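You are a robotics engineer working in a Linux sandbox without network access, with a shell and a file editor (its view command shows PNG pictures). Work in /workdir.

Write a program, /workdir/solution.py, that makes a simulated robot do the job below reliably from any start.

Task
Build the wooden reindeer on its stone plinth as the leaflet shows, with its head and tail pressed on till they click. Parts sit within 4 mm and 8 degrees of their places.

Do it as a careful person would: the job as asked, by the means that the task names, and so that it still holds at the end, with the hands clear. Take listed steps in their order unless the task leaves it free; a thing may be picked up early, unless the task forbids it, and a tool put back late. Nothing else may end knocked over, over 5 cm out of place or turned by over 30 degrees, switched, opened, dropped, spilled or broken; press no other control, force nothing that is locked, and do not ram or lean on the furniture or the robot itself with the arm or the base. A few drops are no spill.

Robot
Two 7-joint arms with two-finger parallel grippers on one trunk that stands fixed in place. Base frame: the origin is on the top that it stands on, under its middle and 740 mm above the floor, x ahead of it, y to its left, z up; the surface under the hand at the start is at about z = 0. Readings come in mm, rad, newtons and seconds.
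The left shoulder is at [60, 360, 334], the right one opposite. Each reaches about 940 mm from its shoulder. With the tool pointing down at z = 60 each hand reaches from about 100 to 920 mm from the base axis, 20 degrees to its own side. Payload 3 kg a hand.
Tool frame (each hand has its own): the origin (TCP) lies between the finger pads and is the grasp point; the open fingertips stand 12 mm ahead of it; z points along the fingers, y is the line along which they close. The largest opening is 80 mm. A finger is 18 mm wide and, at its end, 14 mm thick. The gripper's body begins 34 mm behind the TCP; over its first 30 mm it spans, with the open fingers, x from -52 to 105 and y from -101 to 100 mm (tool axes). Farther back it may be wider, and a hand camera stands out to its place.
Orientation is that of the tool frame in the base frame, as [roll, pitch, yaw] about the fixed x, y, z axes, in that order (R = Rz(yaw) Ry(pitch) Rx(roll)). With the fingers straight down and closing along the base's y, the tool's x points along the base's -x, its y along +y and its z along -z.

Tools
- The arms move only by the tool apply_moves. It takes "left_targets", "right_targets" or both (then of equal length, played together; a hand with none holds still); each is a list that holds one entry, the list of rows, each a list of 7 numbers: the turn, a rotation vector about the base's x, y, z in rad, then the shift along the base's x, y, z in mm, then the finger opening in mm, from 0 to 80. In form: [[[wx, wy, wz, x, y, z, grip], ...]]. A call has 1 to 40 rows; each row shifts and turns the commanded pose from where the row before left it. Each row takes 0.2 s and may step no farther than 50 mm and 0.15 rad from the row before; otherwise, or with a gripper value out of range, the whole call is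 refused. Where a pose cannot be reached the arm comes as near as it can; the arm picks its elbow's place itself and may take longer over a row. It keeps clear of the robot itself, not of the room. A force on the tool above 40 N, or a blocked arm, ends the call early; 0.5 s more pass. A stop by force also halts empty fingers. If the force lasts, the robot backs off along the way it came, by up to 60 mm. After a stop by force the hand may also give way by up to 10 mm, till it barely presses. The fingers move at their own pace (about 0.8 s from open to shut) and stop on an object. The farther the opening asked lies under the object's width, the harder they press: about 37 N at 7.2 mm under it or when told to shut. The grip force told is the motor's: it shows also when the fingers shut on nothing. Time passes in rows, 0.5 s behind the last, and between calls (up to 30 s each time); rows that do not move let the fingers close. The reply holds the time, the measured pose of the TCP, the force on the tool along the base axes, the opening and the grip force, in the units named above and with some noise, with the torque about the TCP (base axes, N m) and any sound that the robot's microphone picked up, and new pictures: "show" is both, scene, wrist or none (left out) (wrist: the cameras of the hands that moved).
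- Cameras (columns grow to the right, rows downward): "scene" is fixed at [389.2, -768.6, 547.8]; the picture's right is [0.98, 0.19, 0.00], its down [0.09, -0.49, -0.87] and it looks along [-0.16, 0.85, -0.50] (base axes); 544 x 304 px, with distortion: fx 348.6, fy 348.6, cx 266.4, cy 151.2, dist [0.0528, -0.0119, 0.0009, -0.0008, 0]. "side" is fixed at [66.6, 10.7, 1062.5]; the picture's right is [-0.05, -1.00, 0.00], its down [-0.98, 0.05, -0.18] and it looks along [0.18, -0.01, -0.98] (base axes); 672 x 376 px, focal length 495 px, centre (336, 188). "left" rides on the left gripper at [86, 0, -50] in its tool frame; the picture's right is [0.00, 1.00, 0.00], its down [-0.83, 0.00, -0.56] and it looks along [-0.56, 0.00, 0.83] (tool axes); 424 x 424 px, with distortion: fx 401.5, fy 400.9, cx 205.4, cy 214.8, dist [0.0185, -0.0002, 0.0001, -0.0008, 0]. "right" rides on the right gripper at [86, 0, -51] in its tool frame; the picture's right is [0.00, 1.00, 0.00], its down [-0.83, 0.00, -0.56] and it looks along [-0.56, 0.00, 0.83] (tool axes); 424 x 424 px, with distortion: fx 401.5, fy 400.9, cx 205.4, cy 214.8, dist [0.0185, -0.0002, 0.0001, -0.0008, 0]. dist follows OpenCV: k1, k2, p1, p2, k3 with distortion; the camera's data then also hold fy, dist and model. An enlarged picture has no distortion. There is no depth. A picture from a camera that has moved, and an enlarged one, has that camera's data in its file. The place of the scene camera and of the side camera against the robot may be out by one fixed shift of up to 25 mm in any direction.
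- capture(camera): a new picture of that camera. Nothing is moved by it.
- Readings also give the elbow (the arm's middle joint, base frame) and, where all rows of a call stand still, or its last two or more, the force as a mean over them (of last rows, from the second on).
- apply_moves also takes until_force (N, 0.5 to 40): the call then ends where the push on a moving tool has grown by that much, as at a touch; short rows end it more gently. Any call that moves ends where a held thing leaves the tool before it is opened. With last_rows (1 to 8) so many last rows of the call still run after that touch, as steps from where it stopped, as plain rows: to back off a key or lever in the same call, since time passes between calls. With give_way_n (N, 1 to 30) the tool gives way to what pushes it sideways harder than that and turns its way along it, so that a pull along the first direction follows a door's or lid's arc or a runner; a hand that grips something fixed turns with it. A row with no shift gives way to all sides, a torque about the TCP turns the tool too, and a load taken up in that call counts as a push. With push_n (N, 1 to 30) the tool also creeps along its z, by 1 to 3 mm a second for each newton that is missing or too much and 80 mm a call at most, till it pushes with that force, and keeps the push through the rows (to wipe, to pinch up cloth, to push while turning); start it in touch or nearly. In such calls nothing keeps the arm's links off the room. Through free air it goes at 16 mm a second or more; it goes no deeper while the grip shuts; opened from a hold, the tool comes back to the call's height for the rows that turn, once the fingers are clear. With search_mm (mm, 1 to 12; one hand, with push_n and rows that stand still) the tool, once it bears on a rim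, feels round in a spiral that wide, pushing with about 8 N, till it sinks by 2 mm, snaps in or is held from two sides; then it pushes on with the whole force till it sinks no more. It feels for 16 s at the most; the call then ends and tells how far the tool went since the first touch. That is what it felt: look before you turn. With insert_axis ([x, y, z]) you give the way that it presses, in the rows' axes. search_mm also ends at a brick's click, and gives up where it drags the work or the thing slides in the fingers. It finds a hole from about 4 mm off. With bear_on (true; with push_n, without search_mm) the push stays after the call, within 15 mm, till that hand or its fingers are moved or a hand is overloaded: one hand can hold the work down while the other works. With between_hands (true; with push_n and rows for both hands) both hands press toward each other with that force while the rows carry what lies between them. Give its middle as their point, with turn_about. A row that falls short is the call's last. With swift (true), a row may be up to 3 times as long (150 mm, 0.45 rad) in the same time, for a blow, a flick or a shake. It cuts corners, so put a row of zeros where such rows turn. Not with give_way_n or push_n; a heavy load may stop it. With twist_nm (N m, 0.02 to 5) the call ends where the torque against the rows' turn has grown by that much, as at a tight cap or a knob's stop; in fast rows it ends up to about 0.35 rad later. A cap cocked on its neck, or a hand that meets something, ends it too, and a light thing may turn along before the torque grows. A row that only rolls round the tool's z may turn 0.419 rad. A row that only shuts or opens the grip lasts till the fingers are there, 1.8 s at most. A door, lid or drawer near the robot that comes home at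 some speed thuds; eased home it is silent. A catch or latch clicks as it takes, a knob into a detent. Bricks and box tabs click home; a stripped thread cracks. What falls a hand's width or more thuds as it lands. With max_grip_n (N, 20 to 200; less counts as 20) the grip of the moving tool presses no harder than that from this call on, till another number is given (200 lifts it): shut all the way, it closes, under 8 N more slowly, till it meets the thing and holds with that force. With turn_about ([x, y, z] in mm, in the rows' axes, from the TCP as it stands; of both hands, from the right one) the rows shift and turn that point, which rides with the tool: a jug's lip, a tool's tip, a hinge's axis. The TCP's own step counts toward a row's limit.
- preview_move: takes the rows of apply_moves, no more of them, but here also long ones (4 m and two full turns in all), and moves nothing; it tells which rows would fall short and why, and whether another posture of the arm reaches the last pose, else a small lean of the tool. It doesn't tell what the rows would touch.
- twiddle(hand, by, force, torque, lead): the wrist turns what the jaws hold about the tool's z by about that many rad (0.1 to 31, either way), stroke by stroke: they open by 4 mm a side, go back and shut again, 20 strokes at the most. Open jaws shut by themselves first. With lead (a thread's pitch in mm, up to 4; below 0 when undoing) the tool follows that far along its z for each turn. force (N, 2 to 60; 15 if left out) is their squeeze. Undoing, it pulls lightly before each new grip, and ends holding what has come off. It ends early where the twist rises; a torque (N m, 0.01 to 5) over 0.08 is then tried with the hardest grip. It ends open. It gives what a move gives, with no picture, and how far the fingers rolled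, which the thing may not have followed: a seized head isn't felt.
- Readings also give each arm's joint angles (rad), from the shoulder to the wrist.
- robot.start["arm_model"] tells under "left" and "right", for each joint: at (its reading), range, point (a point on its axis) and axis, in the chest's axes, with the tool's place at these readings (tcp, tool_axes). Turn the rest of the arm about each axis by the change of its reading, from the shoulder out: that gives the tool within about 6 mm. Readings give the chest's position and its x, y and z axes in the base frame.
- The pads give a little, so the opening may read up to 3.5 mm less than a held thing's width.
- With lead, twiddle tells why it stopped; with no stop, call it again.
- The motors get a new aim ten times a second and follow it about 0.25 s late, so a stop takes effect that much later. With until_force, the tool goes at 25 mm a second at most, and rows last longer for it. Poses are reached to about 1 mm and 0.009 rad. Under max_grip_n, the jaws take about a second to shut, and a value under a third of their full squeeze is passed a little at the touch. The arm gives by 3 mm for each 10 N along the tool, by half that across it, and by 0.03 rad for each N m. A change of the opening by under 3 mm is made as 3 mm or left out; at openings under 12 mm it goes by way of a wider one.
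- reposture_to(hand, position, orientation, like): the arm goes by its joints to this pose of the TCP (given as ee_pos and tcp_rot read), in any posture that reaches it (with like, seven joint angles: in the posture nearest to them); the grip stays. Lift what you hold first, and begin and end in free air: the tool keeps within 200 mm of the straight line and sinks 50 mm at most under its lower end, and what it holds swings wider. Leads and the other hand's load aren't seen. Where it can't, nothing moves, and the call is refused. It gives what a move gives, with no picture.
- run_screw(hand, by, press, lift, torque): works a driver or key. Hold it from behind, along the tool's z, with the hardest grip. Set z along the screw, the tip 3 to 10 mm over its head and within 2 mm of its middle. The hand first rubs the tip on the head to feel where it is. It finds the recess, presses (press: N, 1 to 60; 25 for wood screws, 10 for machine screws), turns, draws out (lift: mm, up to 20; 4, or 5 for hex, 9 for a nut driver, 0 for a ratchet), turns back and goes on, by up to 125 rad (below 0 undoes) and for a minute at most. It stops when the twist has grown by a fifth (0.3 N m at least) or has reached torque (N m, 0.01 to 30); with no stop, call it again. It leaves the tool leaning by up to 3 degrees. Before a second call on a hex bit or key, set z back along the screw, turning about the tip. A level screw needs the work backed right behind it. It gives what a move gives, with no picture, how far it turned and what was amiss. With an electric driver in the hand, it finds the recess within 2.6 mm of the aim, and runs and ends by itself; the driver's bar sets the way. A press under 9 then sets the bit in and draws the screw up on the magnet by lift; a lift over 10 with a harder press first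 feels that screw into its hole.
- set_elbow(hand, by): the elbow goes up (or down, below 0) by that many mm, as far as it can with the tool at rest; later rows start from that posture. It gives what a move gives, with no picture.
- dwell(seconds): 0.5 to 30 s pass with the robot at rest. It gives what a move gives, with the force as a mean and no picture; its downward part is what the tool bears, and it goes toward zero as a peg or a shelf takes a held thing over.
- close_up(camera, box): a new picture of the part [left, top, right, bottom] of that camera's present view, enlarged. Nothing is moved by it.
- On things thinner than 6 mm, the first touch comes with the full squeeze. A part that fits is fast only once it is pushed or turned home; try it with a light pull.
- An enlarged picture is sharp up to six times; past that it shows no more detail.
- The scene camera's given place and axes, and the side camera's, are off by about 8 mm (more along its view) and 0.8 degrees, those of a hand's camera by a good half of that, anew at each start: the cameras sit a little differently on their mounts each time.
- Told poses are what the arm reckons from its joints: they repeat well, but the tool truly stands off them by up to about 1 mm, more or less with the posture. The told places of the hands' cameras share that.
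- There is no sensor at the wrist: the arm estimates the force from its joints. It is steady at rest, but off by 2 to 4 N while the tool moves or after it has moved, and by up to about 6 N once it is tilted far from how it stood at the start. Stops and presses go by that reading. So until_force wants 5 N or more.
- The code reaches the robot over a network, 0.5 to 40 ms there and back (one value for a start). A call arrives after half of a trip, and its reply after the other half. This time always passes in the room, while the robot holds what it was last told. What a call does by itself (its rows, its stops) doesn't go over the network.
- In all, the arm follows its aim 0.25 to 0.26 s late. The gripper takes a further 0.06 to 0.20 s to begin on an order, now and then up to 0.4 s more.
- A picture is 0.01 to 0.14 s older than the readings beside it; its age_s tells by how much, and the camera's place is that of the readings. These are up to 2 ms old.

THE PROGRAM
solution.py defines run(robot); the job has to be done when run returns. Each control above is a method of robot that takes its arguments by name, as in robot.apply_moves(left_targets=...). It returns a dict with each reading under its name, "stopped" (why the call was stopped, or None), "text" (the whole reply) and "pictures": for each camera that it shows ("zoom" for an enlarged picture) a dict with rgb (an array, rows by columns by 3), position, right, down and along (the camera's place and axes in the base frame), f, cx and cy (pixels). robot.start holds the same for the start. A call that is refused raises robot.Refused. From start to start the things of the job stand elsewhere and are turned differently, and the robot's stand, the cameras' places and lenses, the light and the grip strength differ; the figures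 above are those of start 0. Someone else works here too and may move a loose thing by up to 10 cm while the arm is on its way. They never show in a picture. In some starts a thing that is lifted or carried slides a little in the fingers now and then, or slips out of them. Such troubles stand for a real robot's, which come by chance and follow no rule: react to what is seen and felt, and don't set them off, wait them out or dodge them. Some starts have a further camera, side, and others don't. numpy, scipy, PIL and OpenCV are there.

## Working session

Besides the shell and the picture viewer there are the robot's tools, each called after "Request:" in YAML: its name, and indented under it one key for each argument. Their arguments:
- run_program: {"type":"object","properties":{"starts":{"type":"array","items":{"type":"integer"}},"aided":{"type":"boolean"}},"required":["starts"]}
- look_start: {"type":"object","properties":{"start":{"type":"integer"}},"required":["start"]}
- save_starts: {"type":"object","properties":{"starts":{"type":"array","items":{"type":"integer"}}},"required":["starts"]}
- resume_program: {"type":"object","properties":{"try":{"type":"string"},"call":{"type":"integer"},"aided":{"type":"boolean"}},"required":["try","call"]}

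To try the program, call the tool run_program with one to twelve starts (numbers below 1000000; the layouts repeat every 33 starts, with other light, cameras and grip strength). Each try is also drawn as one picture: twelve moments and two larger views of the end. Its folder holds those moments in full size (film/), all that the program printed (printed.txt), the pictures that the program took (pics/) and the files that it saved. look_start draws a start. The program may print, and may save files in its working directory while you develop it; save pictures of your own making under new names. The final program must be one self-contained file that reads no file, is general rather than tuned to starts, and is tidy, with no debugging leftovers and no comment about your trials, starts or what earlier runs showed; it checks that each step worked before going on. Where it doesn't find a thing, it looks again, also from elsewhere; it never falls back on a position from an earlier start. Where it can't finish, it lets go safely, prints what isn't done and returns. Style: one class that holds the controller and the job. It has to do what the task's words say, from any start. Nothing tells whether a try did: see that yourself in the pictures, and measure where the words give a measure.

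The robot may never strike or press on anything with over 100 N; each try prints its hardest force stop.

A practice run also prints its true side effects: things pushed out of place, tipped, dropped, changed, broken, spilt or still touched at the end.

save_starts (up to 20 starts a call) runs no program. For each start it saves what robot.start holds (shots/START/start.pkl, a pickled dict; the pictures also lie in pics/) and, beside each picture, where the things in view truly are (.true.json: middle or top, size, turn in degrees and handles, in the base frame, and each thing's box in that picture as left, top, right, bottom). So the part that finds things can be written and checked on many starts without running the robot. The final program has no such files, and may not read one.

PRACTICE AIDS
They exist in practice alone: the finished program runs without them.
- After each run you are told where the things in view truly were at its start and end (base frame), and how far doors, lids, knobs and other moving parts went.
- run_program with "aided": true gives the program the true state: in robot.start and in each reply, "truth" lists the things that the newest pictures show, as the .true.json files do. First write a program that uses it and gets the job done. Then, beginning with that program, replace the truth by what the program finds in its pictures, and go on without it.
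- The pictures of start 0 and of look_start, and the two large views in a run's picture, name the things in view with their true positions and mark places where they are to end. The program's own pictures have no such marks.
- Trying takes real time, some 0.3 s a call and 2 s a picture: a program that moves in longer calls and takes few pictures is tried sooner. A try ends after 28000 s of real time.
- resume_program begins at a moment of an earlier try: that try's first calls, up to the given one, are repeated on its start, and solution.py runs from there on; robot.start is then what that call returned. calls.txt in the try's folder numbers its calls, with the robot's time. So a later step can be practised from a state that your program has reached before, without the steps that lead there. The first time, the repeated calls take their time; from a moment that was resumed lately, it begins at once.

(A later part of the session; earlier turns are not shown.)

```bash
cd /workdir/dev; cat c_motion.py
```

```text
class ReindeerBuilder:
    """Drives the two arms and builds the reindeer with them."""

    def __init__(self, robot):
        self.robot = robot
        self.state = start = robot.start
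        self.random = np.random.default_rng(0)
        chest = frame(start["chest position"], np.array(start["chest axes"]).T)
        self.arms = {hand: arm_model(start["arm_model"][hand], chest) for hand in HANDS}
        self.aim = {hand: self.tool(hand) for hand in HANDS}
        self.opening = {hand: float(min(80, start[hand + "_finger_gap"])) for hand in HANDS}
        self.lens = start["pictures"]["left"]
        self.told_mount = {hand: inverse(self.tool(hand)) @ make_view(start["pictures"][hand], hand).told for hand in HANDS}
        self.mounts = {hand: np.eye(4) for hand in HANDS}
        self.load = {hand: None for hand in HANDS}
        self.tints, self.bounds, self.sheet = {}, None, None
        self.boards, self.loose, self.built = [], [], []
        self.decoys, self.misses, self.clicked = [], [], False

    # ------------------------------------------------------------ readings and plain moves

    def tool(self, hand):
        return frame(self.state[hand + "_ee_pos"], Rotation.from_euler("xyz", self.state[hand + "_tcp_rot"]).as_matrix())

    def joints(self, hand):
        return np.array(self.state[hand + "_joint angles"])

    def gap(self, hand):
        return self.state[hand + "_finger_gap"]

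    def force(self, hand):
        return np.array(self.state[hand + "_contact_force"])

    def holding(self, hand):
        """Whether the fingers press on something."""
        return self.state[hand + "_grip_force"] > 5 and self.gap(hand) > 2

    def rows(self, hand, goal, step):
        twist = twist_between(self.aim[hand], goal)
        count = max(1, int(np.ceil(max(np.linalg.norm(twist[3:]) / step, np.linalg.norm(twist[:3]) / (0.004 * step)))))
        return [[*map(float, twist / min(count, 36)), self.opening[hand]]] * min(count, 36)

    def move(self, hand, goal, step=20.0, still=0, **options):
        """Go straight to a pose, then rest for some rows. False if the move was stopped."""
        start = self.aim[hand]
        rows = self.rows(hand, goal, step) + [[0, 0, 0, 0, 0, 0, self.opening[hand]]] * still
        self.state = self.robot.apply_moves(**{hand + "_targets": [rows]}, **options)
        self.clicked |= any(sound in str(self.state.get("heard")) for sound in ("snap", "click"))
        self.aim[hand] = goal
        if self.state["stopped"] or np.linalg.norm(self.force(hand)) < 5 < np.linalg.norm(twist_between(goal, self.tool(hand))[3:]):
            twist, got = twist_between(start, goal), self.tool(hand)[:3, 3] - start[:3, 3]
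            share = got @ twist[3:] / max(twist[3:] @ twist[3:], 1e-6)
            on_line = nudged(start, np.clip(share, 0, 1) * twist, start[:3, 3])
            off = np.linalg.norm(on_line[:3, 3] - self.tool(hand)[:3, 3])
            self.aim[hand] = on_line if off < 2.5 else self.tool(hand)
            return False
        return True

    def jaws(self, hand, opening):
        self.opening[hand] = float(np.clip(opening, 0, 80))
        self.move(hand, self.aim[hand])

    def in_reach(self, hand, *goals):
        """Whether the arm's own controller can follow straight lines through these poses."""
        rows = [[*map(float, twist_between(a, b) / 4), self.opening[hand]]
                for a, b in zip((self.aim[hand],) + goals, goals) for _ in range(4)]
        return "fall short" not in self.robot.preview_move(**{hand + "_targets": [rows]})["text"]

    # ------------------------------------------------------------ free space

    def obstacles(self, *skip):
        """The table, the walls, the camera post, and all things but those to be skipped."""
        room = self.bounds or Record(far=650, left=545, right=-900)
        result = [slab([-900, -1500, -500], [1500, 1500, 0]), slab([room.far - 8, -1500, 0], [1500, 1500, 1500]),
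                  slab([-900, room.left - 8, 0], [1500, 1500, 1500]), slab([-900, -1500, 0], [1500, room.right - 60, 160]),
                  slab([-70, -50, 0], [50, 50, 60]), slab([-90, -30, 50], [90, 30, 115]),
                  slab([-200, -25, 0], [15, 25, 1500]), slab([-250, -150, 780], [120, 150, 1500])]
        if self.bounds is None:
            return result + [slab([0, -900, 0], [900, 900, 130]), slab([500, -900, 0], [900, 900, 270])]
        for things, swell in (([self.sheet], 3), (self.boards + self.built, 0), (self.loose, 2)):
            result += [box for thing in things if not any(thing is other for other in skip) for box in boxes_of(thing, swell)]
        return result

    def feet(self, leave=0.0):
        """The columns of both arms, as far round them as the arms' controller keeps clear, less some leave."""
        return [(frame(arm.points[0] * [1, 1, 0] + centre), np.array(half), swell - leave) for arm in self.arms.values()
                for centre, half, swell in (([0, 0, 120], [0, 0, 80], 101.5), ([-80, 0, 45], [0, 0, 0], 104))]

    def robot_obstacles(self, hand, other_joints=None):
        """Both arms' feet and the other arm with its load, as obstacles."""
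        other = OTHER[hand]
        tool, centres, radii = link_balls(self.arms[other], np.atleast_2d(
            self.joints(other) if other_joints is None else other_joints))
        result = [(frame(c), np.zeros(3), r + 20) for row in centres for c, r in zip(row, radii)] + self.feet()
        if self.load[other]:
            load = self.load[other]
            result += [(at @ load.grip @ pose, half, 0.0) for at in tool for pose, half in load.thing.model.boxes]
        return result

    def hand_room(self, hand, tools, obstacles):
        """Free space round the gripper at each of these poses."""
        return np.minimum(finger_room(tools, self.gap(hand), obstacles), palm_room(tools, obstacles))

    def arm_room(self, hand, joints, obstacles):
        """Free space round the links from the elbow to the wrist in each posture, and between them and the shoulder."""
        _, centres, radii = link_balls(self.arms[hand], joints)
        links = slice(5, -len(BULK_BALLS))
        own = np.linalg.norm(centres[:, 9:, None] - centres[:, None, :5], axis=3) - radii[9:, None] - radii[:5] - 4
        bent = np.linalg.norm(centres[:, -len(BULK_BALLS):, None] - centres[:, None, 7:11], axis=3) \
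            - radii[-len(BULK_BALLS):, None] - radii[7:11] + 8
        return np.minimum.reduce([distance(centres[:, links], radii[links] + 6, obstacles), own.min((1, 2)), bent.min((1, 2))])

    def room_for(self, hand, joints, obstacles):
        """For each posture: the free space round the whole arm with what it holds, and how high its lowest point is."""
        tools, centres, radii = link_balls(self.arms[hand], joints)
        room = np.minimum(self.arm_room(hand, joints, obstacles), self.hand_room(hand, tools, obstacles))
        height = (centres[..., 2] - radii).min(1)
        if self.load[hand]:
            points = carry(tools @ self.load[hand].grip, self.load[hand].thing.model.skin)
            room, height = np.minimum(room, distance(points, 3.0, obstacles)), np.minimum(height, points[..., 2].min(1))
        return np.c_[room, height]

    def postures(self, hand, poses, obstacles, seeds, hint=REST_POSTURE):
        """For each sequence of tool poses, the best postures that run through it, and their cost."""
        arm, (count, length) = self.arms[hand], poses.shape[:2]
        starts = REST_POSTURE + self.random.normal(size=(count, seeds, 7)) * [0.6, 0.4, 0.6, 0.3, 1.1, 0.6, 1.4]
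        starts[:, 0], starts[:, 1] = self.joints(hand), hint
        poses, joints = np.repeat(poses, seeds, 0), np.zeros((count * seeds, length, 7))
        live, previous = np.arange(count * seeds), starts.reshape(-1, 7)
        cost = np.zeros(count * seeds)
        for k in range(length):
            if len(live):
                joints[live, k], good = solve(arm, poses[live, k], previous, 10 if k else 30)
                room = self.arm_room(hand, joints[live, k], obstacles)
                good &= (room > 0) & ((np.abs(joints[live, k] - previous).max(1) < 0.5) | (k == 0))
                edge = np.minimum(joints[live, k] - arm.low, arm.high - joints[live, k])
                cost[live] = np.maximum(cost[live], (((joints[live, k] - REST_POSTURE) * [.4, .6, .6, .2, .45, .3, .15]) ** 2).sum(1)
                                        + 1.5 * (1 - room / 40) ** 2 + 20 * (np.maximum(0, 0.35 - edge) ** 2).sum(1))
                cost[live[~good]] = np.inf
                live, previous = live[good], joints[live[good], k]
        cost = cost.reshape(count, seeds)
        best = cost.argmin(1)
        return joints.reshape(count, seeds, length, 7)[np.arange(count), best], cost.min(1)

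    # ------------------------------------------------------------ travel

    def passable(self, hand, ends, obstacles, wanted):
        """A test of straight joint moves: do they keep the wanted room and height, or what the ends allow near those?"""
        need = np.maximum(self.room_for(hand, ends, obstacles) - [1.5, 4], -10)

        def free(a, b):
            result = np.ones(len(a), bool)
            for spacing in (0.5, 0.06):
                index = np.flatnonzero(result)
                if len(index):
                    counts = np.ceil(np.abs(b - a)[index].max(1) / spacing).astype(int) + 1
                    owner = np.repeat(index, counts)
                    share = np.concatenate([np.linspace(0, 1, n + 1)[1:] for n in counts])
                    joints = a[owner] + share[:, None] * (b - a)[owner]
                    away = np.maximum(0, np.abs(joints[:, None] - ends).max(2) - 0.1)
                    least = np.minimum(wanted, (need + away[..., None] * [25, 200]).min(1))
                    result[owner[(self.room_for(hand, joints, obstacles) < least).any(1)]] = False
            return result
        return free

    def route(self, hand, goal, obstacles, wanted, rounds):
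        """Postures that lead to the goal by straight joint moves, found by growing paths from both ends; or None."""
        arm, ends = self.arms[hand], np.array([self.joints(hand), goal])
        free, tools = self.passable(hand, ends, obstacles, wanted), forward(arm, ends)[0]
        trees = [[[end]] for end in ends]
        for spread in np.linspace(0.15, 0.9, rounds):
            first, last = (np.array([path[-1] for path in tree]) for tree in trees)
            behind, ahead = (np.array([path_length(path) for path in tree]) for tree in trees)
            gaps = np.linalg.norm(first[:, None] - last, axis=2)
            order = np.argsort(behind[:, None] + 1.5 * gaps + ahead, axis=None)[:1000]
            order = order[np.sort(self.random.permutation(len(order))[:200])]
            for i, j in (np.unravel_index(order[k:k + 40], gaps.shape) for k in range(0, len(order), 40)):
                for k in np.flatnonzero(free(first[i], last[j])):
                    return shortcut(np.array(trees[0][i[k]] + trees[1][j[k]][::-1]), free)
            lifts = self.random.normal(size=(2, 20, 3)) * 200 * spread + [0, 0, 110]
            raised = solve(arm, (frame(lifts) @ tools[:, None]).reshape(-1, 4, 4), np.repeat(ends, 20, 0))[0]
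            mixed = self.random.dirichlet([0.6] * 3, 50) @ np.vstack([ends, PARKED]) + self.random.normal(size=(50, 7)) * spread
            vias = np.clip(np.vstack([raised, mixed]), arm.low + 0.2, arm.high - 0.2)
            for tree, nodes in zip(trees, (first, last)):
                near = np.tile(np.linalg.norm(vias[:, None] - nodes, axis=2).argmin(1), 2)
                steps = np.vstack([vias, 0.35 * vias + 0.65 * nodes[near[:len(vias)]]])
                tree += [tree[near[k]] + [steps[k]] for k in np.flatnonzero(free(nodes[near], steps))]
        return None

    def reposture(self, hand, joints, pose=None):
        """Go straight to a posture; pose is the tool's exact goal. False if it doesn't get there."""
        pose = forward(self.arms[hand], joints[None])[0][0] if pose is None else pose
        try:
            self.state = self.robot.reposture_to(hand=hand, position=pose[:3, 3].tolist(), like=joints.tolist(),
                                                 orientation=Rotation.from_matrix(pose[:3, :3]).as_euler("xyz").tolist())
        except self.robot.Refused:
            return False
        arrived = not self.state["stopped"] and np.linalg.norm(twist_between(pose, self.tool(hand))[3:]) < 4
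        self.aim[hand] = pose if arrived else self.tool(hand)
        return arrived

    def travel(self, hand, joints, pose=None):
        """Go through free space to a posture, if possible above all loose parts. False if it can't."""
        obstacles = self.obstacles() + self.robot_obstacles(hand)
        path = self.route(hand, joints, obstacles, (22, ABOVE_PARTS), 4) or self.route(hand, joints, obstacles, (14, 0), 7)
        if path is None:
            return False
        stops = [stop for a, b in zip(path, path[1:])
                 for stop in np.linspace(a, b, int((np.abs(b - a) / [1, 1, 1, 1, 1.3, 1.3, 2.5]).max()) + 2)[1:]]
        for before, stop in zip(path[:1] + stops, stops):
            if not self.reposture(hand, stop, pose if stop is stops[-1] else None):
                if self.state["stopped"] and "left the tool" not in self.state["stopped"]:
                    self.reposture(hand, before)
                    raise InterruptedError(f"the {hand} arm met something on its way")
                return False
        return True

    def park(self, hand):
        return np.abs(self.joints(hand) - PARKED).max() < 0.2 or self.travel(hand, PARKED)

    # ------------------------------------------------------------ looking

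    def camera(self, hand, tool=None):
        return (self.tool(hand) if tool is None else tool) @ self.told_mount[hand] @ self.mounts[hand]

    def snap(self, hand, target=None, size=0):
        """A picture from a hand's camera, enlarged so as to span a size (mm) round a target."""
        height, width = self.lens["rgb"].shape[:2]
        half, middle = min(height, width) / 2, np.array([width, height]) / 2
        if target is not None:
            local = carry(inverse(self.camera(hand)), target)
            scale = self.lens["f"] / max(local[2], 30)
            half = np.clip(scale * size / 2, half / 4, half)
            middle = np.clip(local[:2] * scale + [self.lens["cx"], self.lens["cy"]], half, 2 * middle - half)
        corner = np.floor(middle - half).astype(int)
        box = [*corner.tolist(), *(corner + int(2 * half)).tolist()]
        view = make_view(self.robot.close_up(camera=hand, box=box)["pictures"]["zoom"], hand)
        view.pose = view.told @ self.mounts[hand]
        view.blinds = [(hand_shape(round(self.gap(h)), h != hand), self.tool(h), 1.2 if h == hand else 2.0) for h in HANDS]
        return view

    def view_poses(self, hand, target, directions, ranges, rolls):
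        """Tool poses whose camera looks at a target from directions, distances and rolls; with the direction of each."""
        toward = -unit(directions)
        right = unit(np.cross(Z + 1e-3 * X, -toward))
        axes = np.stack([right, np.cross(toward, right), toward], -1)
        cameras = (frame(target, axes)[:, None, None] @ frame(-np.outer(ranges, Z))[:, None] @ frame(axes=turn(Z, rolls)))
        return cameras.reshape(-1, 4, 4) @ inverse(self.camera(hand, np.eye(4))), np.repeat(
            np.arange(len(toward)), len(ranges) * len(rolls))

    def go_to_best(self, hand, tools, costs, obstacles=None):
        """Travel to the cheapest of these tool poses that can be reached. False if none can."""
        obstacles, loaded = obstacles or self.obstacles() + self.robot_obstacles(hand), self.holding(hand)
        room = self.hand_room(hand, tools, obstacles)
        costs = np.where(room > 14, costs + (1 - room / 40), np.inf)
        order, tries = np.argsort(costs)[:min(np.isfinite(costs).sum(), 800)], 0
        for chunk in (order[k:k + 160] for k in range(0, len(order), 160)):
            joints, cost = self.postures(hand, tools[chunk, None], obstacles, seeds=5)
            cost += costs[chunk] + 0.3 * np.abs(joints[:, 0] - self.joints(hand)).max(1)
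            for k in np.argsort(cost)[:min(3, np.isfinite(cost).sum())]:
                if self.travel(hand, joints[k, 0], tools[chunk[k]]):
                    return True
                tries += 1
                if tries == 6 or loaded != self.holding(hand):
                    return False
        return False

    def look(self, hand, points, elevation, ranges, earlier=(), blinds=(), obstacles=None, axis=None):
        """Bring a hand's camera to where it sees points from about an elevation.

        It looks past the blinds, from aside of earlier views and, if an axis is given, partly along that.
        """
        points = np.atleast_2d(points)
        target = points.mean(0)
        heights, bearings = np.radians([(h, b) for h in (12, 22, 34, 48, 62, 76, 89.9) if abs(h - elevation) < 42
                                        for b in range(0, 360, 20 if h < 70 else 45 if h < 80 else 360)]).T
        directions = np.c_[np.cos(heights) * np.cos(bearings), np.cos(heights) * np.sin(bearings), np.sin(heights)]
        costs = ((np.degrees(heights) - elevation) / 22) ** 2
        for view in earlier:
            costs += 5 * (1 - np.linalg.norm(np.cross(directions, unit(view.pose[:3, 3] - target)), axis=1))
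        if axis is not None:
            costs += 6 * np.maximum(0, 0.65 - np.abs(directions @ axis))
        for k, direction in enumerate(directions if blinds else ()):
            eye = target + ranges[0] * direction
            costs[k] += 6 * np.any([hidden(points, eye, *blind) for blind in blinds], 0).mean()
        tools, index = self.view_poses(hand, target, directions, ranges, np.arange(0, 360, 40))
        far = np.linalg.norm(self.camera(hand, tools)[:, :3, 3] - target, axis=1) - ranges[0]
        return self.go_to_best(hand, tools, costs[index] + np.abs(far) / 120, obstacles)
```

```bash
cd /workdir/dev; sed -n 1,330p d_job.py
```

```text
    def blinds(self, things):
        return [(thing.model, thing.pose, -0.2) for thing in things]

    # ------------------------------------------------------------ getting to know the table

    def rise(self):
        """Lift both hands clear of whatever stands on the table, and park them."""
        for hand in HANDS:
            x, y, z = self.tool(hand)[:3, 3]
            self.move(hand, frame([min(x, 500), np.clip(y, -500, 400), max(z, 400)], self.tool(hand)[:3, :3]), 40)
            self.park(hand)

    def overview(self, again):
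        """Pictures of the whole table from above; from other places when it is looked over again."""
        views = []
        for hand, side in zip(HANDS, (1, -1)):
            for place in ((230, 430), (440, 380), (460, 100), (190, 130)):
                target = np.r_[np.multiply(place, [1, side]) + again * self.random.uniform(-90, 90, 2), 0]
                if self.look(hand, target, 76 if again else 90, [500]):
                    views.append(self.snap(hand))
            self.park(hand)
        return views

    def on_table(self, place):
        """Whether a place lies on the table's top, outside the robot's feet and the camera post."""
        feet = [np.linalg.norm(place[:2] - arm.points[0, :2] + [10, 0]) for arm in self.arms.values()]
        return (-70 < place[0] < self.bounds.far - 5 and self.bounds.right < place[1] < self.bounds.left - 5
                and min(feet) > 96 and np.linalg.norm(place[:2]) > 55)

    def doubt(self, thing):
        """How much less a find counts for lying along a wall's foot, or where a closer look has found nothing."""
        x, y, _ = middle(thing)
        return 0.15 * (x > self.bounds.far - 20 or y > self.bounds.left - 20) + 0.08 * sum(
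            decoy.kind == thing.kind and np.linalg.norm(middle(decoy) - middle(thing)) < 25 for decoy in self.decoys)

    def find_parts(self, views, wanted, known):
        """The wanted parts (a list of kinds), as far as views show them in places that known things don't fill."""
        backs, found = [thing for thing in self.built if thing.kind == "body"], []
        for tone in sorted({PARTS[kind].tone for kind in wanted}):
            places = [(place, FLOORS) for place in spots(views, tone, self.tints, 30) if self.on_table(place)]
            for body in backs if tone != "wood" else ():
                top = carry(body.pose, [0, 0, 40])[2]
                places += [(place, (top,)) for place in spots(views, tone, self.tints, top + 8)
                           if box_distance(np.r_[place, top], *boxes_of(body)[0][:2]) < 10]
            found += filter(None, [identify(views, kind, place, 26, self.tints, known, 3, floors)
                                   for place, floors in places for kind in sorted(set(wanted)) if PARTS[kind].tone == tone])
        wanted, parts = list(wanted), []
        for thing in found:
            thing.score -= self.doubt(thing)
        for thing in sorted(found, key=lambda thing: -thing.score):
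            if thing.kind in wanted and thing.score > 0.25 and not any(overlap(thing, other) for other in [*parts, *known]):
                wanted.remove(thing.kind)
                parts.append(thing)
        return sorted(parts, key=lambda thing: -thing.pose[2, 2])

    def survey(self):
        """Find the plinth, the edges of the table and the boards, calibrate the cameras, and find the parts."""
        for again in (False, True, True):
            views = self.overview(again)
            self.tints = {hand: table_tint([view for view in views if view.hand == hand]) for hand in HANDS}
            plinth = find_plinth(views, self.tints)
            if plinth:
                self.bounds = find_room(views, self.tints)
                self.sheet, self.built = make_thing("sheet", self.bounds.sheet), [plinth]
                if self.calibrate(plinth):
                    break
        else:
            raise RuntimeError("the plinth was not found")
        for view in views:
            view.pose = view.told @ self.mounts[view.hand]
            view.blinds += self.blinds([self.sheet])
        plan = grid((370, 0), (380, 750), 4, BOARD_TOP)
        image = mosaic(views, plan, "board", self.tints)[0]
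        for score, pose in (find_slab(image, plan, "board") for _ in range(2)):
            if score > 0.45:
                self.boards.append(fitted(views, make_thing("board", pose, LEVEL), (5, 3, 2, 1)))
        self.loose = self.find_parts(views, ORDER, self.built)
        if sum(thing.score > 0.48 for thing in self.loose) < len(ORDER):
            self.search()

    def calibrate(self, plinth):
        """Fit the places of both hand cameras to pictures of the plinth. False if they don't agree."""
        views, unseen = [], [slab([0, -900, 0], [900, 900, 110])]
        for hand in HANDS:
            own = []
            for along, reach in ((-50, 250), (50, 390), (40, 250), (-40, 390)):
                if self.look(hand, carry(plinth.pose, [along, 0, 0]), 55, [reach, reach + 40], own, self.blinds([self.sheet]),
                             self.obstacles() + self.robot_obstacles(hand) + unseen):
                    own.append(self.snap(hand))
            views += own
            self.park(hand)
        plinth.slack = LEVEL
        mounts = {hand: np.eye(4) for hand in HANDS}
        fit(views, [plinth], (9, 7, 5, 3.5, 2.5, 1.5, 1, 0.6, 0.4), mounts=mounts)
        if len(views) < 6 or min(agreement([view], plinth) for view in views) < 0.4:
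            return False
        self.mounts = mounts
        return True

    def search(self):
        """Look over the whole table again for the plinth and for all parts that are still to be fitted."""
        views = self.overview(True)
        for view in views:
            view.blinds += self.blinds([self.sheet])
        self.follow_plinth(views)
        found = self.find_parts(views, ORDER[len(self.built) - 1:], self.built)
        for old in self.loose:
            missing = sum(thing.kind == old.kind for thing in found + self.built) < ORDER.count(old.kind)
            if missing and not any(overlap(old, new) for new in found):
                found.append(old)
        self.loose = found

    def follow_plinth(self, views):
        """If views show that the plinth has been moved, move all that is built along with it."""
        found, old = find_plinth(views, self.tints), self.built[0].pose
        if found:
            pose = fitted(views, make_thing("plinth", found.pose, LEVEL), (4, 2.5, 1.5, 1)).pose
            motion = min(pose @ FLIPPED, key=lambda twin: angle(twin[:3, 0], old[:3, 0])) @ inverse(old)
            corners = carry(old, found.model.corners)
            if np.abs(carry(motion, corners) - corners).max() > 2.5:
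                for thing in self.built:
                    thing.pose = motion @ thing.pose

    def handiest(self, point, reach):
        """Both hands, first the one whose shoulder is more nearly at this reach from a point."""
        return sorted(HANDS, key=lambda hand: abs(np.linalg.norm((point - self.arms[hand].points[0])[:2]) - reach))

    def views_of(self, hand, points, elevation, reach, span, blinds=()):
        """Two pictures of points from different sides, as far as a hand's camera gets there."""
        views = []
        for _ in range(2):
            if self.look(hand, points, elevation, [reach, reach + 60], views, self.blinds([*blinds, self.sheet])):
                views.append(self.snap(hand, np.mean(points, 0), span))
        return views

    def inspect(self, thing, look_round=True):
        """Measure a loose part from close by. If it isn't there, look for it nearby. False if it is gone."""
        hand = self.handiest(middle(thing), 330)[0]
        self.park(OTHER[hand])
        others = without(self.loose + self.built, thing)
        points = middle(thing) + 0.3 * thing.model.radius * CORNERS
        views = self.views_of(hand, points, 58, 250, 3.2 * thing.model.radius + 30, others)
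        floors = FLOORS if lowest(thing) < 50 else lowest(thing) + np.array([0, 12])
        for rests, tries in ((None, 6), (TUMBLED, 24)) if len(views) == 2 else ():
            found = identify(views, thing.kind, middle(thing), 18, self.tints, others, tries, floors, rests)
            if found and found.score > 0.52 and not any(overlap(found, other) for other in others):
                thing.pose = fitted(views, make_thing(thing.kind, found.pose), (1.5, 1, 0.6, 0.4)).pose
                return True
        if look_round:
            for found in self.find_parts(self.views_of(hand, points, 76, 400, 600, others), [thing.kind], others):
                thing.pose = found.pose
                return self.inspect(thing, False)
        return False

    def locate(self, kind):
        """The last listed loose part of this kind, freshly measured; or None after a new search of the table."""
        for thing in [thing for thing in self.loose if thing.kind == kind][-1:]:
            if self.inspect(thing):
                return thing
            self.loose = without(self.loose, thing)
            self.decoys.append(thing)
        self.search()
        return None

    # ------------------------------------------------------------ planning

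    def seats(self, kind):
        """The poses that a part of this kind may still take."""
        part = PARTS[kind]
        parent = next(thing for thing in self.built if thing.kind == part.parent)
        seats = parent.pose @ part.seats
        if kind == "body":
            first, second = (carry(thing.pose, [0, 0, 84]) for thing in self.built if thing.kind == "leg")
            along = unit((second - first) * [1, 1, 0])
            seats = frame((first + second) / 2 - 14 * Z, np.column_stack([along, np.cross(Z, along), Z])) @ FLIPPED
        taken = [thing.pose[:3, 3] for thing in self.built if thing.kind == kind]
        return np.array([seat for seat in seats if all(np.linalg.norm(seat[:3, 3] - place) > 8 for place in taken)])

    def facing(self, bodies):
        """Of the body's two poses, the one that leaves more room for the work on the head."""
        heads = carry(bodies, [43, 0, 130])
        room = distance(heads[:, None], 0.0, self.obstacles(*self.built, *self.loose)[1:], 170)
        shoulders = np.array([arm.points[0] for arm in self.arms.values()])
        reach = np.linalg.norm(heads[:, None, :2] - shoulders[:, :2], axis=2)
        return bodies[[np.argmax(room - 0.5 * np.maximum(0, 400 - reach).sum(1) - 0.05 * reach[:, 1])]]

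    def free_rests(self, thing, downs):
        """Poses in which a part could lie on free spots of the table, with one of these sides down."""
        places = np.array([(x, y, 10.0) for x in range(150, 640, 20)
                           for y in range(int(self.bounds.right) + 110, int(self.bounds.left) - 80, 20)])
        room = distance(places[:, None], 0.0, self.obstacles(thing)[1:] + self.feet(), 130)
        room -= np.linalg.norm(places[:, :2] - [350, 0], axis=1) / 50
        spots = []
        while len(spots) < 5 and room.max() > thing.model.radius + 12:
            spots.append(places[room.argmax()] * [1, 1, 0])
            room[np.linalg.norm(places - spots[-1], axis=1) < 130] = 0
        poses = resting(thing.model, [(down, 0, range(0, 360, 45)) for down in downs])
        return (frame(np.reshape(spots, (-1, 1, 3))) @ poses).reshape(-1, 4, 4)

    def efforts(self, thing, poses, rises, costs, onward, most):
        """Grasp costs with the arms' effort added, by hand, direction, offset and pose; and the arms' postures.

        Postures are sought for so many grasps as promise most with their onward costs: drawn back, at the
        part, and risen with it.
        """
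        holds, bound = grasps(thing.kind)[0], costs + onward[..., None]
        order = np.argsort(bound.min(1), axis=None)[:min(most, np.isfinite(bound.min(1)).sum())]
        way, pose = np.unravel_index(order, bound[:, 0].shape)
        tools = poses[pose] @ holds[way, bound[way, :, pose].argmin(1)]
        effort = np.full((2,) + bound[:, 0].shape, np.inf)
        joints = np.zeros(effort.shape + (3, 7))
        for k, hand in enumerate(HANDS if len(order) else ()):
            joints[k, way, pose], effort[k, way, pose] = self.postures(
                hand, course(tools, rises[pose]), self.obstacles(thing) + self.robot_obstacles(hand, PARKED), 6)
        for hand, miss in self.misses:
            alike = (np.abs(tools - miss)[:, :3] < [0.4, 0.4, 0.4, 20]).all((1, 2))
            effort[HANDS.index(hand), way[alike], pose[alike]] += 7
        return costs + effort[:, :, None], joints

    def plan(self, thing, goals, detour, tight):
        """The best hand, grasp and postures to take a part to one of these goals, or None.

        With a detour the part may instead be laid down where it can be taken in a better way.
        A tight plan leaves less room round the hand.
        """
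        kind, twins = thing.kind, PARTS[thing.kind].twins
        holds, widths, own = grasps(kind)
        starts, ends = upright_twin(thing) @ twins, (goals[:, None] @ twins).reshape(-1, 4, 4)
        top = max(carry(other.pose, other.model.corners)[:, 2].max() for other in self.built)
        heights = np.maximum(top + 22 - carry(ends, thing.model.corners)[..., 2].min(1), PARTS[kind].depth + 40)
        fixed, margin, most = self.obstacles(thing) + self.feet(7 * tight), 3.5 if tight else 6, 1400 if detour else 400
        picks = grasp_costs(kind, starts, fixed, margin, 60) + own[..., None]
        places, place_joints = self.efforts(
            thing, ends, heights, grasp_costs(kind, ends, fixed, 4, 45), own if detour else picks.min(2), most)
        rests = self.free_rests(thing, PARTS[kind].lays) if detour else []
        if len(rests):
            rises = np.full(len(rests), LIFT)
            lays, lay_joints = self.efforts(thing, rests, rises, grasp_costs(kind, rests, fixed, 6, 60), own, most)
            onward = places.min(3)
            for _ in range(3):
                via = lays + (lays + (onward + own)[..., None]).min((0, 1, 2)) + 0.5
                onward = np.minimum(onward, via.min(3))
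            ends, heights = np.vstack([ends, rests]), np.r_[heights, rises]
            places, place_joints = np.concatenate([places, via], 3), np.concatenate([place_joints, lay_joints], 2)
        picks, pick_joints = self.efforts(thing, starts, np.full(len(starts), LIFT), picks, places.min((0, 3)), most)
        total = picks.min(3) + places.min(3)
        best = k, way, offset = np.unravel_index(total.argmin(), total.shape)
        if not np.isfinite(total[best]):
            return None
        i, j = picks[best].argmin(), places[best].argmin()
        return Record(cost=total[best], hand=HANDS[k], hold=holds[way, offset], width=widths[way], margin=margin,
                      start=starts[i], pick_joints=pick_joints[k, way, i], final=j < len(ends) - len(rests),
                      twin=twins[j % len(twins)], goal=ends[j], height=heights[j], place_joints=place_joints[k, way, j])

    def best_plan(self, thing):
        """A direct plan if there is a good one; else one with a detour, or with less room for the fingers."""
        seats = self.seats(thing.kind)
        choices = [self.facing(seats), seats] if thing.kind == "body" else [seats]
        plans = []
        for goals, detour, tight in [(choices[0], False, False), (choices[0], True, False), (choices[-1], True, True)]:
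            plans += filter(None, [self.plan(thing, goals, detour, tight)])
            if any(plan.cost < (16 if detour else 7) for plan in plans):
                break
        return min((plan for plan in plans if plan.cost < 22), key=lambda plan: plan.cost, default=None)

    def blocker(self, thing):
        """The loose part that most keeps the fingers from a part, or None."""
        starts, own = upright_twin(thing) @ PARTS[thing.kind].twins, grasps(thing.kind)[2][..., None]
        near = [None] + [other for other in without(self.loose, thing) if np.linalg.norm(middle(other) - middle(thing)) < 220]
        costs = [(grasp_costs(thing.kind, starts, self.obstacles(thing, other) + self.feet(), 6, 60) + own).min() + bool(other)
                 for other in near]
        return near[int(np.argmin(costs))]

    # ------------------------------------------------------------ taking a part and laying it down

    def settle(self, hand, goal, point=(0, 0, 0), within=0.35):
        """Go to a pose, and make up for what the arm falls short of it at a point (in the tool frame). False if it stays off."""
        near = np.linalg.norm(goal[:3, 3] - self.tool(hand)[:3, 3]) < 3
        self.move(hand, self.corrected(hand, goal) if near else goal, 8, still=1)
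        for _ in range(5):
            error = twist_between(self.tool(hand), goal, point)
            if np.linalg.norm(error[3:5]) < within and abs(error[5]) < 2 * within and np.linalg.norm(error[:3]) < 0.012:
                break
            if np.linalg.norm(error[3:]) > 4:
                break
            self.move(hand, nudged(self.aim[hand], 0.8 * error, carry(self.aim[hand], point)), 8, still=1)
        return np.linalg.norm(twist_between(self.tool(hand), goal, point)[3:5]) < within + 1

    def corrected(self, hand, goal):
        """The aim that brings the tool to a goal if the arm stays as far off its aim as it is now."""
        return goal @ inverse(self.tool(hand)) @ self.aim[hand]

    def lower(self, hand, length, force, step):
        """Go down till the push has grown by a force. True if it has."""
        count = int(np.ceil(length / (30 * step)))
        return any(not self.move(hand, shifted(self.aim[hand], -length / count * Z), step, until_force=force)
                   for _ in range(count))

    def held(self, hand):
        """The held part, where the hand's reading puts it."""
        load, tool = self.load[hand], self.tool(hand)
        load.thing.pose, load.thing.slack, load.thing.slack_axes = tool @ load.grip, HELD, tool[:3, :3]
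        load.thing.pivot = carry(inverse(load.grip), [0, 0, 3])
        return load.thing

    def reach_for(self, thing, plan):
        """Bring the open fingers round a part. False if it isn't where it was, or if they don't get there."""
        hand, others = plan.hand, without(self.loose + self.built, thing)
        thing.pose = plan.start
        self.park(OTHER[hand])
        self.jaws(hand, plan.width + 2 * plan.margin)
        if self.travel(hand, plan.pick_joints[0], backed(thing.pose @ plan.hold, APPROACH)):
            view = self.snap(hand, middle(thing), 2.6 * thing.model.radius + 20)
            seen = fitted([view], make_thing(thing.kind, thing.pose, KNOWN), (2.5, 1.5, 1, 0.6, 0.4), others=others)
            if seen.match < 0.42:
                return False
            thing.pose = seen.pose
            grasp = thing.pose @ plan.hold
            if self.in_reach(hand, grasp, shifted(grasp, 30 * Z)):
                if self.move(hand, backed(grasp, 4), 6, until_force=9):
                    self.settle(hand, backed(grasp, 3), within=0.6)
                    self.move(hand, self.corrected(hand, grasp), 1, until_force=7)
                if np.linalg.norm(twist_between(grasp, self.tool(hand))[3:]) < 2.8:
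                    return True
                self.move(hand, backed(grasp, APPROACH), 6)
        self.misses.append((hand, plan.start @ plan.hold))
        return False

    def pick(self, thing, plan):
```

```bash
cd /workdir/dev; sed -n 331,639p d_job.py
```

```text
        """Take a part and lift it. False if it isn't in the hand afterwards."""
        hand = plan.hand
        if not self.reach_for(thing, plan):
            return False
        self.jaws(hand, 0)
        self.loose = without(self.loose, thing)
        self.load[hand] = Record(thing=thing, opening=plan.width + 8, grip=inverse(plan.hold))
        if not (self.holding(hand) and -8 < self.gap(hand) - plan.width < 4):
            self.misses.append((hand, plan.start @ plan.hold))
            self.loose.append(self.let_go(hand))
            return False
        for height, step in ((16, 3), (LIFT - 16, 10)):
            if self.holding(hand):
                self.move(hand, shifted(self.aim[hand], height * Z), step)
        return self.holding(hand)

    def let_go(self, hand):
        """Open the fingers and draw the hand back along them. Returns the part that they held."""
        thing, opening = self.held(hand), self.load[hand].opening
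        self.load[hand] = None
        self.jaws(hand, opening)
        self.move(hand, backed(self.aim[hand], APPROACH), 6)
        return make_thing(thing.kind, thing.pose)

    def lay_down(self, hand):
        """Lower the held part till it touches the table, and let go of it."""
        self.lower(hand, lowest(self.held(hand)) - 20, 8, 5)
        if self.holding(hand):
            self.lower(hand, 23, 6, 1.2)
        self.loose.append(fallen(self.let_go(hand)))

    def put_away(self, hand):
        """Lay the held part on a free spot of the table, in whichever way the grip allows."""
        thing, obstacles = self.held(hand), self.obstacles() + self.feet()
        self.move(hand, shifted(self.aim[hand], 40 * Z), 6)
        self.park(OTHER[hand])
        rests = self.free_rests(thing, PARTS[thing.kind].lays + [-thing.pose[2, :3]])
        tools = rests @ inverse(self.load[hand].grip)
        costs = np.maximum(0, 1 - self.hand_room(hand, tools, obstacles)) + (angle(tools[:, :3, 2], -Z) / 45) ** 2
        if self.holding(hand) and self.go_to_best(hand, shifted(tools, LIFT * Z), costs):
            self.lay_down(hand)

    def clear_hand(self, hand):
        """Empty a hand after a step went wrong. A part that has left it is expected below it."""
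        if self.load[hand] and self.holding(hand):
            self.put_away(hand)
        if self.load[hand] and not self.holding(hand):
            self.loose.append(fallen(self.held(hand)))
            self.load[hand] = None
            self.move(hand, shifted(self.aim[hand], 30 * Z), 10)

    # ------------------------------------------------------------ fitting a part

    def goal_of(self, kind, plan):
        """The free seat next to the planned one, turned as the plan has it."""
        return min(self.seats(kind) @ plan.twin,
                   key=lambda goal: np.linalg.norm(twist_between(goal, plan.goal) * [100, 100, 100, 1, 1, 1]))

    def carry_over(self, hand, goal, plan):
        """Carry the held part to where it hovers over a goal. False if it doesn't get there."""
        tool = goal @ inverse(self.load[hand].grip)
        self.park(OTHER[hand])
        joints, cost = self.postures(hand, course(tool[None], [plan.height]), self.obstacles() + self.robot_obstacles(hand),
                                     12, plan.place_joints[0])
        if np.isfinite(cost[0]) and self.travel(hand, joints[0, 2], shifted(tool, plan.height * Z)):
            plan.place_joints = joints[0]
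            if self.holding(hand) and self.in_reach(hand, tool):
                return True
        if self.holding(hand):
            self.misses.append((hand, tool))
        return False

    def watch(self, hand, plan, earlier=()):
        """Bring the other hand's camera to where it sees the held part meet its seat."""
        thing = self.held(hand)
        part, goal = PARTS[thing.kind], self.goal_of(thing.kind, plan)
        hover = shifted(goal, (part.depth + 9) * Z)
        entries = carry(goal @ inverse(plan.twin), part.tips) + (part.depth + 1) * Z
        points = np.vstack([entries + offset for offset in (4 * X, -4 * X, 4 * Y, -4 * Y, 6 * Z)])
        blinds = self.blinds(self.built + self.loose + [self.sheet]) + [
            (thing.model, hover, -0.2), (hand_shape(round(self.gap(hand)), True), hover @ inverse(self.load[hand].grip), 3)]
        obstacles = self.obstacles() + self.robot_obstacles(OTHER[hand], np.vstack([self.joints(hand), plan.place_joints]))
        return self.look(OTHER[hand], points, 25, [200, 260, 330, 420], earlier, blinds, obstacles, self.tool(hand)[:3, 1])

    def stands_still(self, camera):
        """Whether a camera sees what is built where it was. If not, it looks for the plinth from above."""
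        view, things = self.snap(camera), [copy.copy(thing) for thing in self.built]
        fit([view], [], (3, 2, 1.2, 0.7), things)
        if max(agreement([view], thing, without(things, thing)) for thing in things) > 0.55:
            return True
        self.follow_plinth(self.views_of(camera, [middle(self.built[0])], 62, 430, 900))
        return False

    def close_view(self, camera, thing, goal):
        """A picture that spans a part and its seat."""
        points = np.vstack([carry(pose, thing.model.corners) for pose in (thing.pose, goal)])
        return self.snap(camera, (points.min(0) + points.max(0)) / 2, np.linalg.norm(np.ptp(points, axis=0)) + 25)

    def measure(self, hand, views, slack):
        """Fit the held part and what it goes onto to views. Returns how well the part matches, or 0 if too badly."""
        thing = self.held(hand)
        thing.slack = slack
        best = best_fit(views, [moved(thing, slip) for slip in (SLIPS if slack is HELD else SLIPS[:1])], self.built)
        if best.match < 0.53:
            return 0
        self.built, self.load[hand].grip = best.joined, inverse(self.tool(hand)) @ best.pose
        return best.match

    def align(self, hand, plan, height):
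        """Hold the part over its seat, at a height above where they meet. False if the arm doesn't get there."""
        kind, grip = self.held(hand).kind, self.load[hand].grip
        tip = carry(grip @ inverse(plan.twin), np.mean(PARTS[kind].tips, 0))
        goal = shifted(self.goal_of(kind, plan), (PARTS[kind].depth + height) * Z)
        return self.settle(hand, goal @ inverse(grip), tip, 0.3 if height < 5 else 1.5) and self.holding(hand)

    def line_up(self, hand, plan):
        """Bring the held part to just above its seat, by the pictures of both hands. False if it isn't seen well."""
        observer, kind = OTHER[hand], self.held(hand).kind
        self.align(hand, plan, 9)
        goal = self.goal_of(kind, plan)
        views = [self.close_view(h, self.held(hand), goal) for h in (observer, hand)]
        if self.holding(hand) and self.watch(hand, plan, views[:1]):
            views.append(self.close_view(observer, self.held(hand), goal))
        match = self.holding(hand) and self.measure(hand, views, HELD)
        if not (match and self.align(hand, plan, 2)):
            return False
        views = [self.close_view(h, self.held(hand), goal) for h in HANDS]
        return self.measure(hand, views, FIRM) > match - 0.14 and self.align(hand, plan, 1.2)

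    def shortfall(self, hand, plan):
        """How far the held part stands above its seat."""
        thing = self.held(hand)
        return thing.pose[2, 3] - self.goal_of(thing.kind, plan)[2, 3]

    def press(self, hand, length):
        """Push down in short steps till something clicks, the push is firm or a length is used up; then ease off."""
        rest, floor = self.force(hand)[2], self.tool(hand)[2, 3] - length
        for _ in range(20):
            push = self.force(hand)[2] - rest
            if self.clicked or push > 31 or self.tool(hand)[2, 3] < floor or self.lower(hand, 2, max(5, 36 - push), 1):
                break
        self.move(hand, self.tool(hand))

    def slide_home(self, hand, plan, feel):
        """Slide the lined-up part onto its seat; if it bears on the rim, maybe feel for the way in. True if it is in."""
        part = PARTS[self.held(hand).kind]
        self.lower(hand, part.depth + 5, 7, 1)
        if feel and self.holding(hand) and self.shortfall(hand, plan) > part.depth - 3:
            self.move(hand, self.aim[hand], still=2, push_n=9, search_mm=3, insert_axis=[0, 0, -1])
            self.aim[hand] = self.tool(hand)
        if not self.holding(hand) or self.shortfall(hand, plan) > part.depth - 3:
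            return False
        if part.clicks:
            self.press(hand, self.shortfall(hand, plan) + 4)
        elif self.shortfall(hand, plan) > 1.5:
            self.lower(hand, self.shortfall(hand, plan) + 5, 14, 0.7)
        return part.clicks or self.shortfall(hand, plan) < 3

    def insert(self, hand, plan):
        """Carry the held part over its seat, line it up and slide it home. False if that didn't work."""
        kind, self.clicked = self.held(hand).kind, False
        for _ in range(2):
            if not (self.carry_over(hand, self.goal_of(kind, plan), plan) and self.watch(hand, plan)):
                return False
            if self.stands_still(OTHER[hand]):
                break
        if self.align(hand, plan, 26):
            self.measure(hand, [self.close_view(h, self.held(hand), self.held(hand).pose) for h in HANDS], HELD)
        return any(self.holding(hand) and self.line_up(hand, plan) and self.slide_home(hand, plan, attempt > 0)
                   for attempt in range(4))

    def seen_on_seat(self, kind, seat):
        """The part as the cameras see it on or just above a seat, from where they are or else from elsewhere; or None."""
        starts = [make_thing(kind, shifted(seat, height * Z), SEATED) for height in np.arange(0, PARTS[kind].depth + 3, 3)]
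        best = best_fit([self.close_view(hand, starts[0], shifted(seat, 10 * Z)) for hand in HANDS], starts, self.built)
        if best.match < 0.55:
            self.loose.append(starts[0])
            hand = self.handiest(seat[:3, 3], 400)[0]
            self.park(OTHER[hand])
            points = carry(seat, MODELS[kind].corners[::4])
            views = self.views_of(hand, points, 35, 250, 2 * MODELS[kind].radius + 70, self.built)
            best = best_fit(views, starts, self.built)
            self.loose.pop()
        if best.match < 0.5:
            return None
        self.built = best.joined
        return make_thing(kind, best.pose)

    def touch(self, point, stroke, obstacles):
        """Set a hand's shut fingertips on a point, with room to make a stroke from there. Returns the hand, or None."""
        axes = (turn(Z, range(0, 360, 30))[:, None] @ turn(Y, [160, 180, 200])).reshape(-1, 3, 3)
        spots = [[0, -y, -12.3] for y in (-11, -7, 7, 11)]
        tools = (frame(point, axes)[:, None] @ frame(spots)).reshape(-1, 4, 4)
        for hand in self.handiest(point, 520):
            self.park(OTHER[hand])
            self.jaws(hand, 0)
            room = np.minimum(*(self.hand_room(hand, at, obstacles) for at in (tools, shifted(tools, stroke))))
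            lead = point - carry(tools, [0, 0, 12.3])
            costs = (angle(tools[:, :3, 2], -Z) / 12) ** 2 + 8 / np.maximum(room, 1) \
                + np.linalg.norm(lead - 7 * unit(stroke), axis=1) / 4
            if self.go_to_best(hand, shifted(tools, 30 * Z), np.where(room > 1.5, costs, np.inf)):
                self.lower(hand, 34, 6, 1.2)
                return hand
        return None

    def thumb(self, thing):
        """Press a part home with the shut fingertips."""
        self.loose.append(thing)
        hand = self.touch(carry(thing.pose, [0, 0, thing.model.corners[:, 2].max()]), -10 * Z, self.obstacles(thing))
        if hand:
            self.press(hand, PARTS[thing.kind].depth + 3)
            self.move(hand, shifted(self.aim[hand], APPROACH * Z), 6)
        self.loose.pop()

    def drag(self, thing):
        """Draw a part that the fingers can't get round toward free room, with the fingertips on its top."""
        points, obstacles = carry(thing.pose, thing.model.skin), self.obstacles(thing) + self.feet()
        top = points[points[:, 2] > points[:, 2].max() - 0.7].mean(0)
        ways = turn(Z, ROUND) @ X
        room = sum(distance(points + length * ways[:, None], 0.0, obstacles[1:], 100) for length in (10, 25, 50))
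        stroke = 30 * ways[room.argmax()]
        hand = self.touch(top, stroke, obstacles)
        if hand:
            self.move(hand, shifted(self.aim[hand], -1.2 * Z))
            self.move(hand, shifted(self.aim[hand], stroke), 2, until_force=14)
            self.move(hand, shifted(self.aim[hand], APPROACH * Z), 6)
            thing.pose = shifted(thing.pose, stroke / 2)

    def confirm(self, released, plan):
        """See that a part that has left the hand sits on its seat, and press it on if it has still to click.

        False if it doesn't sit there; it is then listed as loose.
        """
        kind, part = released.kind, PARTS[released.kind]
        seat = self.goal_of(kind, plan) @ inverse(plan.twin)
        thing = self.seen_on_seat(kind, seat) if np.linalg.norm((released.pose - seat)[:2, 3]) < 40 else None
        if thing is None:
            self.loose.append(fallen(released))
            return False
        error = twist_between(self.goal_of(kind, plan) @ inverse(plan.twin), thing.pose)
        turned_by = np.degrees(np.linalg.norm(error[:2] if len(part.twins) > 2 else error[:3]))
        if turned_by < 7 and np.linalg.norm(error[3:5]) < 3:
            for _ in range(2 * part.clicks):
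                if not self.clicked:
                    self.thumb(thing)
                    thing.pose, error[5] = shifted(thing.pose, -error[5] * Z), 0
            if error[5] < 3:
                self.built.append(thing)
                return True
        self.loose.append(thing)
        return False

    def lay_aside(self, thing, plan):
        """Take a part to the place on the table that a plan has for it."""
        if self.pick(thing, plan) and self.carry_over(plan.hand, plan.goal, plan):
            self.lay_down(plan.hand)
        self.clear_hand(plan.hand)

    def make_room(self, thing):
        """Free a part that can't be taken: lay aside what is in the way, or else drag the part itself away."""
        other = self.blocker(thing)
        plan = other and self.inspect(other) and self.plan(other, self.free_rests(other, PARTS[other.kind].lays), False, False)
        if plan:
            self.lay_aside(other, plan)
        else:
            self.drag(thing)

    def fit_part(self, kind):
        """One attempt to bring a part of this kind to its seat, or nearer to it. True if it sits there afterwards."""
        thing = self.locate(kind)
        if thing is None:
            return False
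        plan = self.best_plan(thing)
        if plan is None:
            self.make_room(thing)
        elif not plan.final:
            self.lay_aside(thing, plan)
        elif self.pick(thing, plan) and (self.insert(plan.hand, plan) or not self.holding(plan.hand)):
            return self.confirm(self.let_go(plan.hand), plan)
        else:
            self.clear_hand(plan.hand)
        return False

    def attempt(self, kind):
        """Fit a part. If an arm meets something unforeseen, empty the hands and look the table over."""
        try:
            return self.fit_part(kind)
        except InterruptedError as error:
            print(f"Stopped: {error}.")
        for hand in HANDS:
            self.clear_hand(hand)
        self.search()
        return False

    def build(self):
        self.rise()
        self.survey()
        for kind in ORDER:
            if not any(self.attempt(kind) for _ in range(ATTEMPTS)):
                raise RuntimeError(f"the {kind} could not be fitted")
            if PARTS[kind].clicks and not self.clicked:
                print(f"The {kind} was pressed on firmly, but no click was heard.")

    def withdraw(self):
        """Lay down whatever is still held, and take both hands out of the way."""
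        for step in (self.clear_hand, self.park):
            for hand in HANDS:
                with contextlib.suppress(InterruptedError, self.robot.Refused):
                    step(hand)
```

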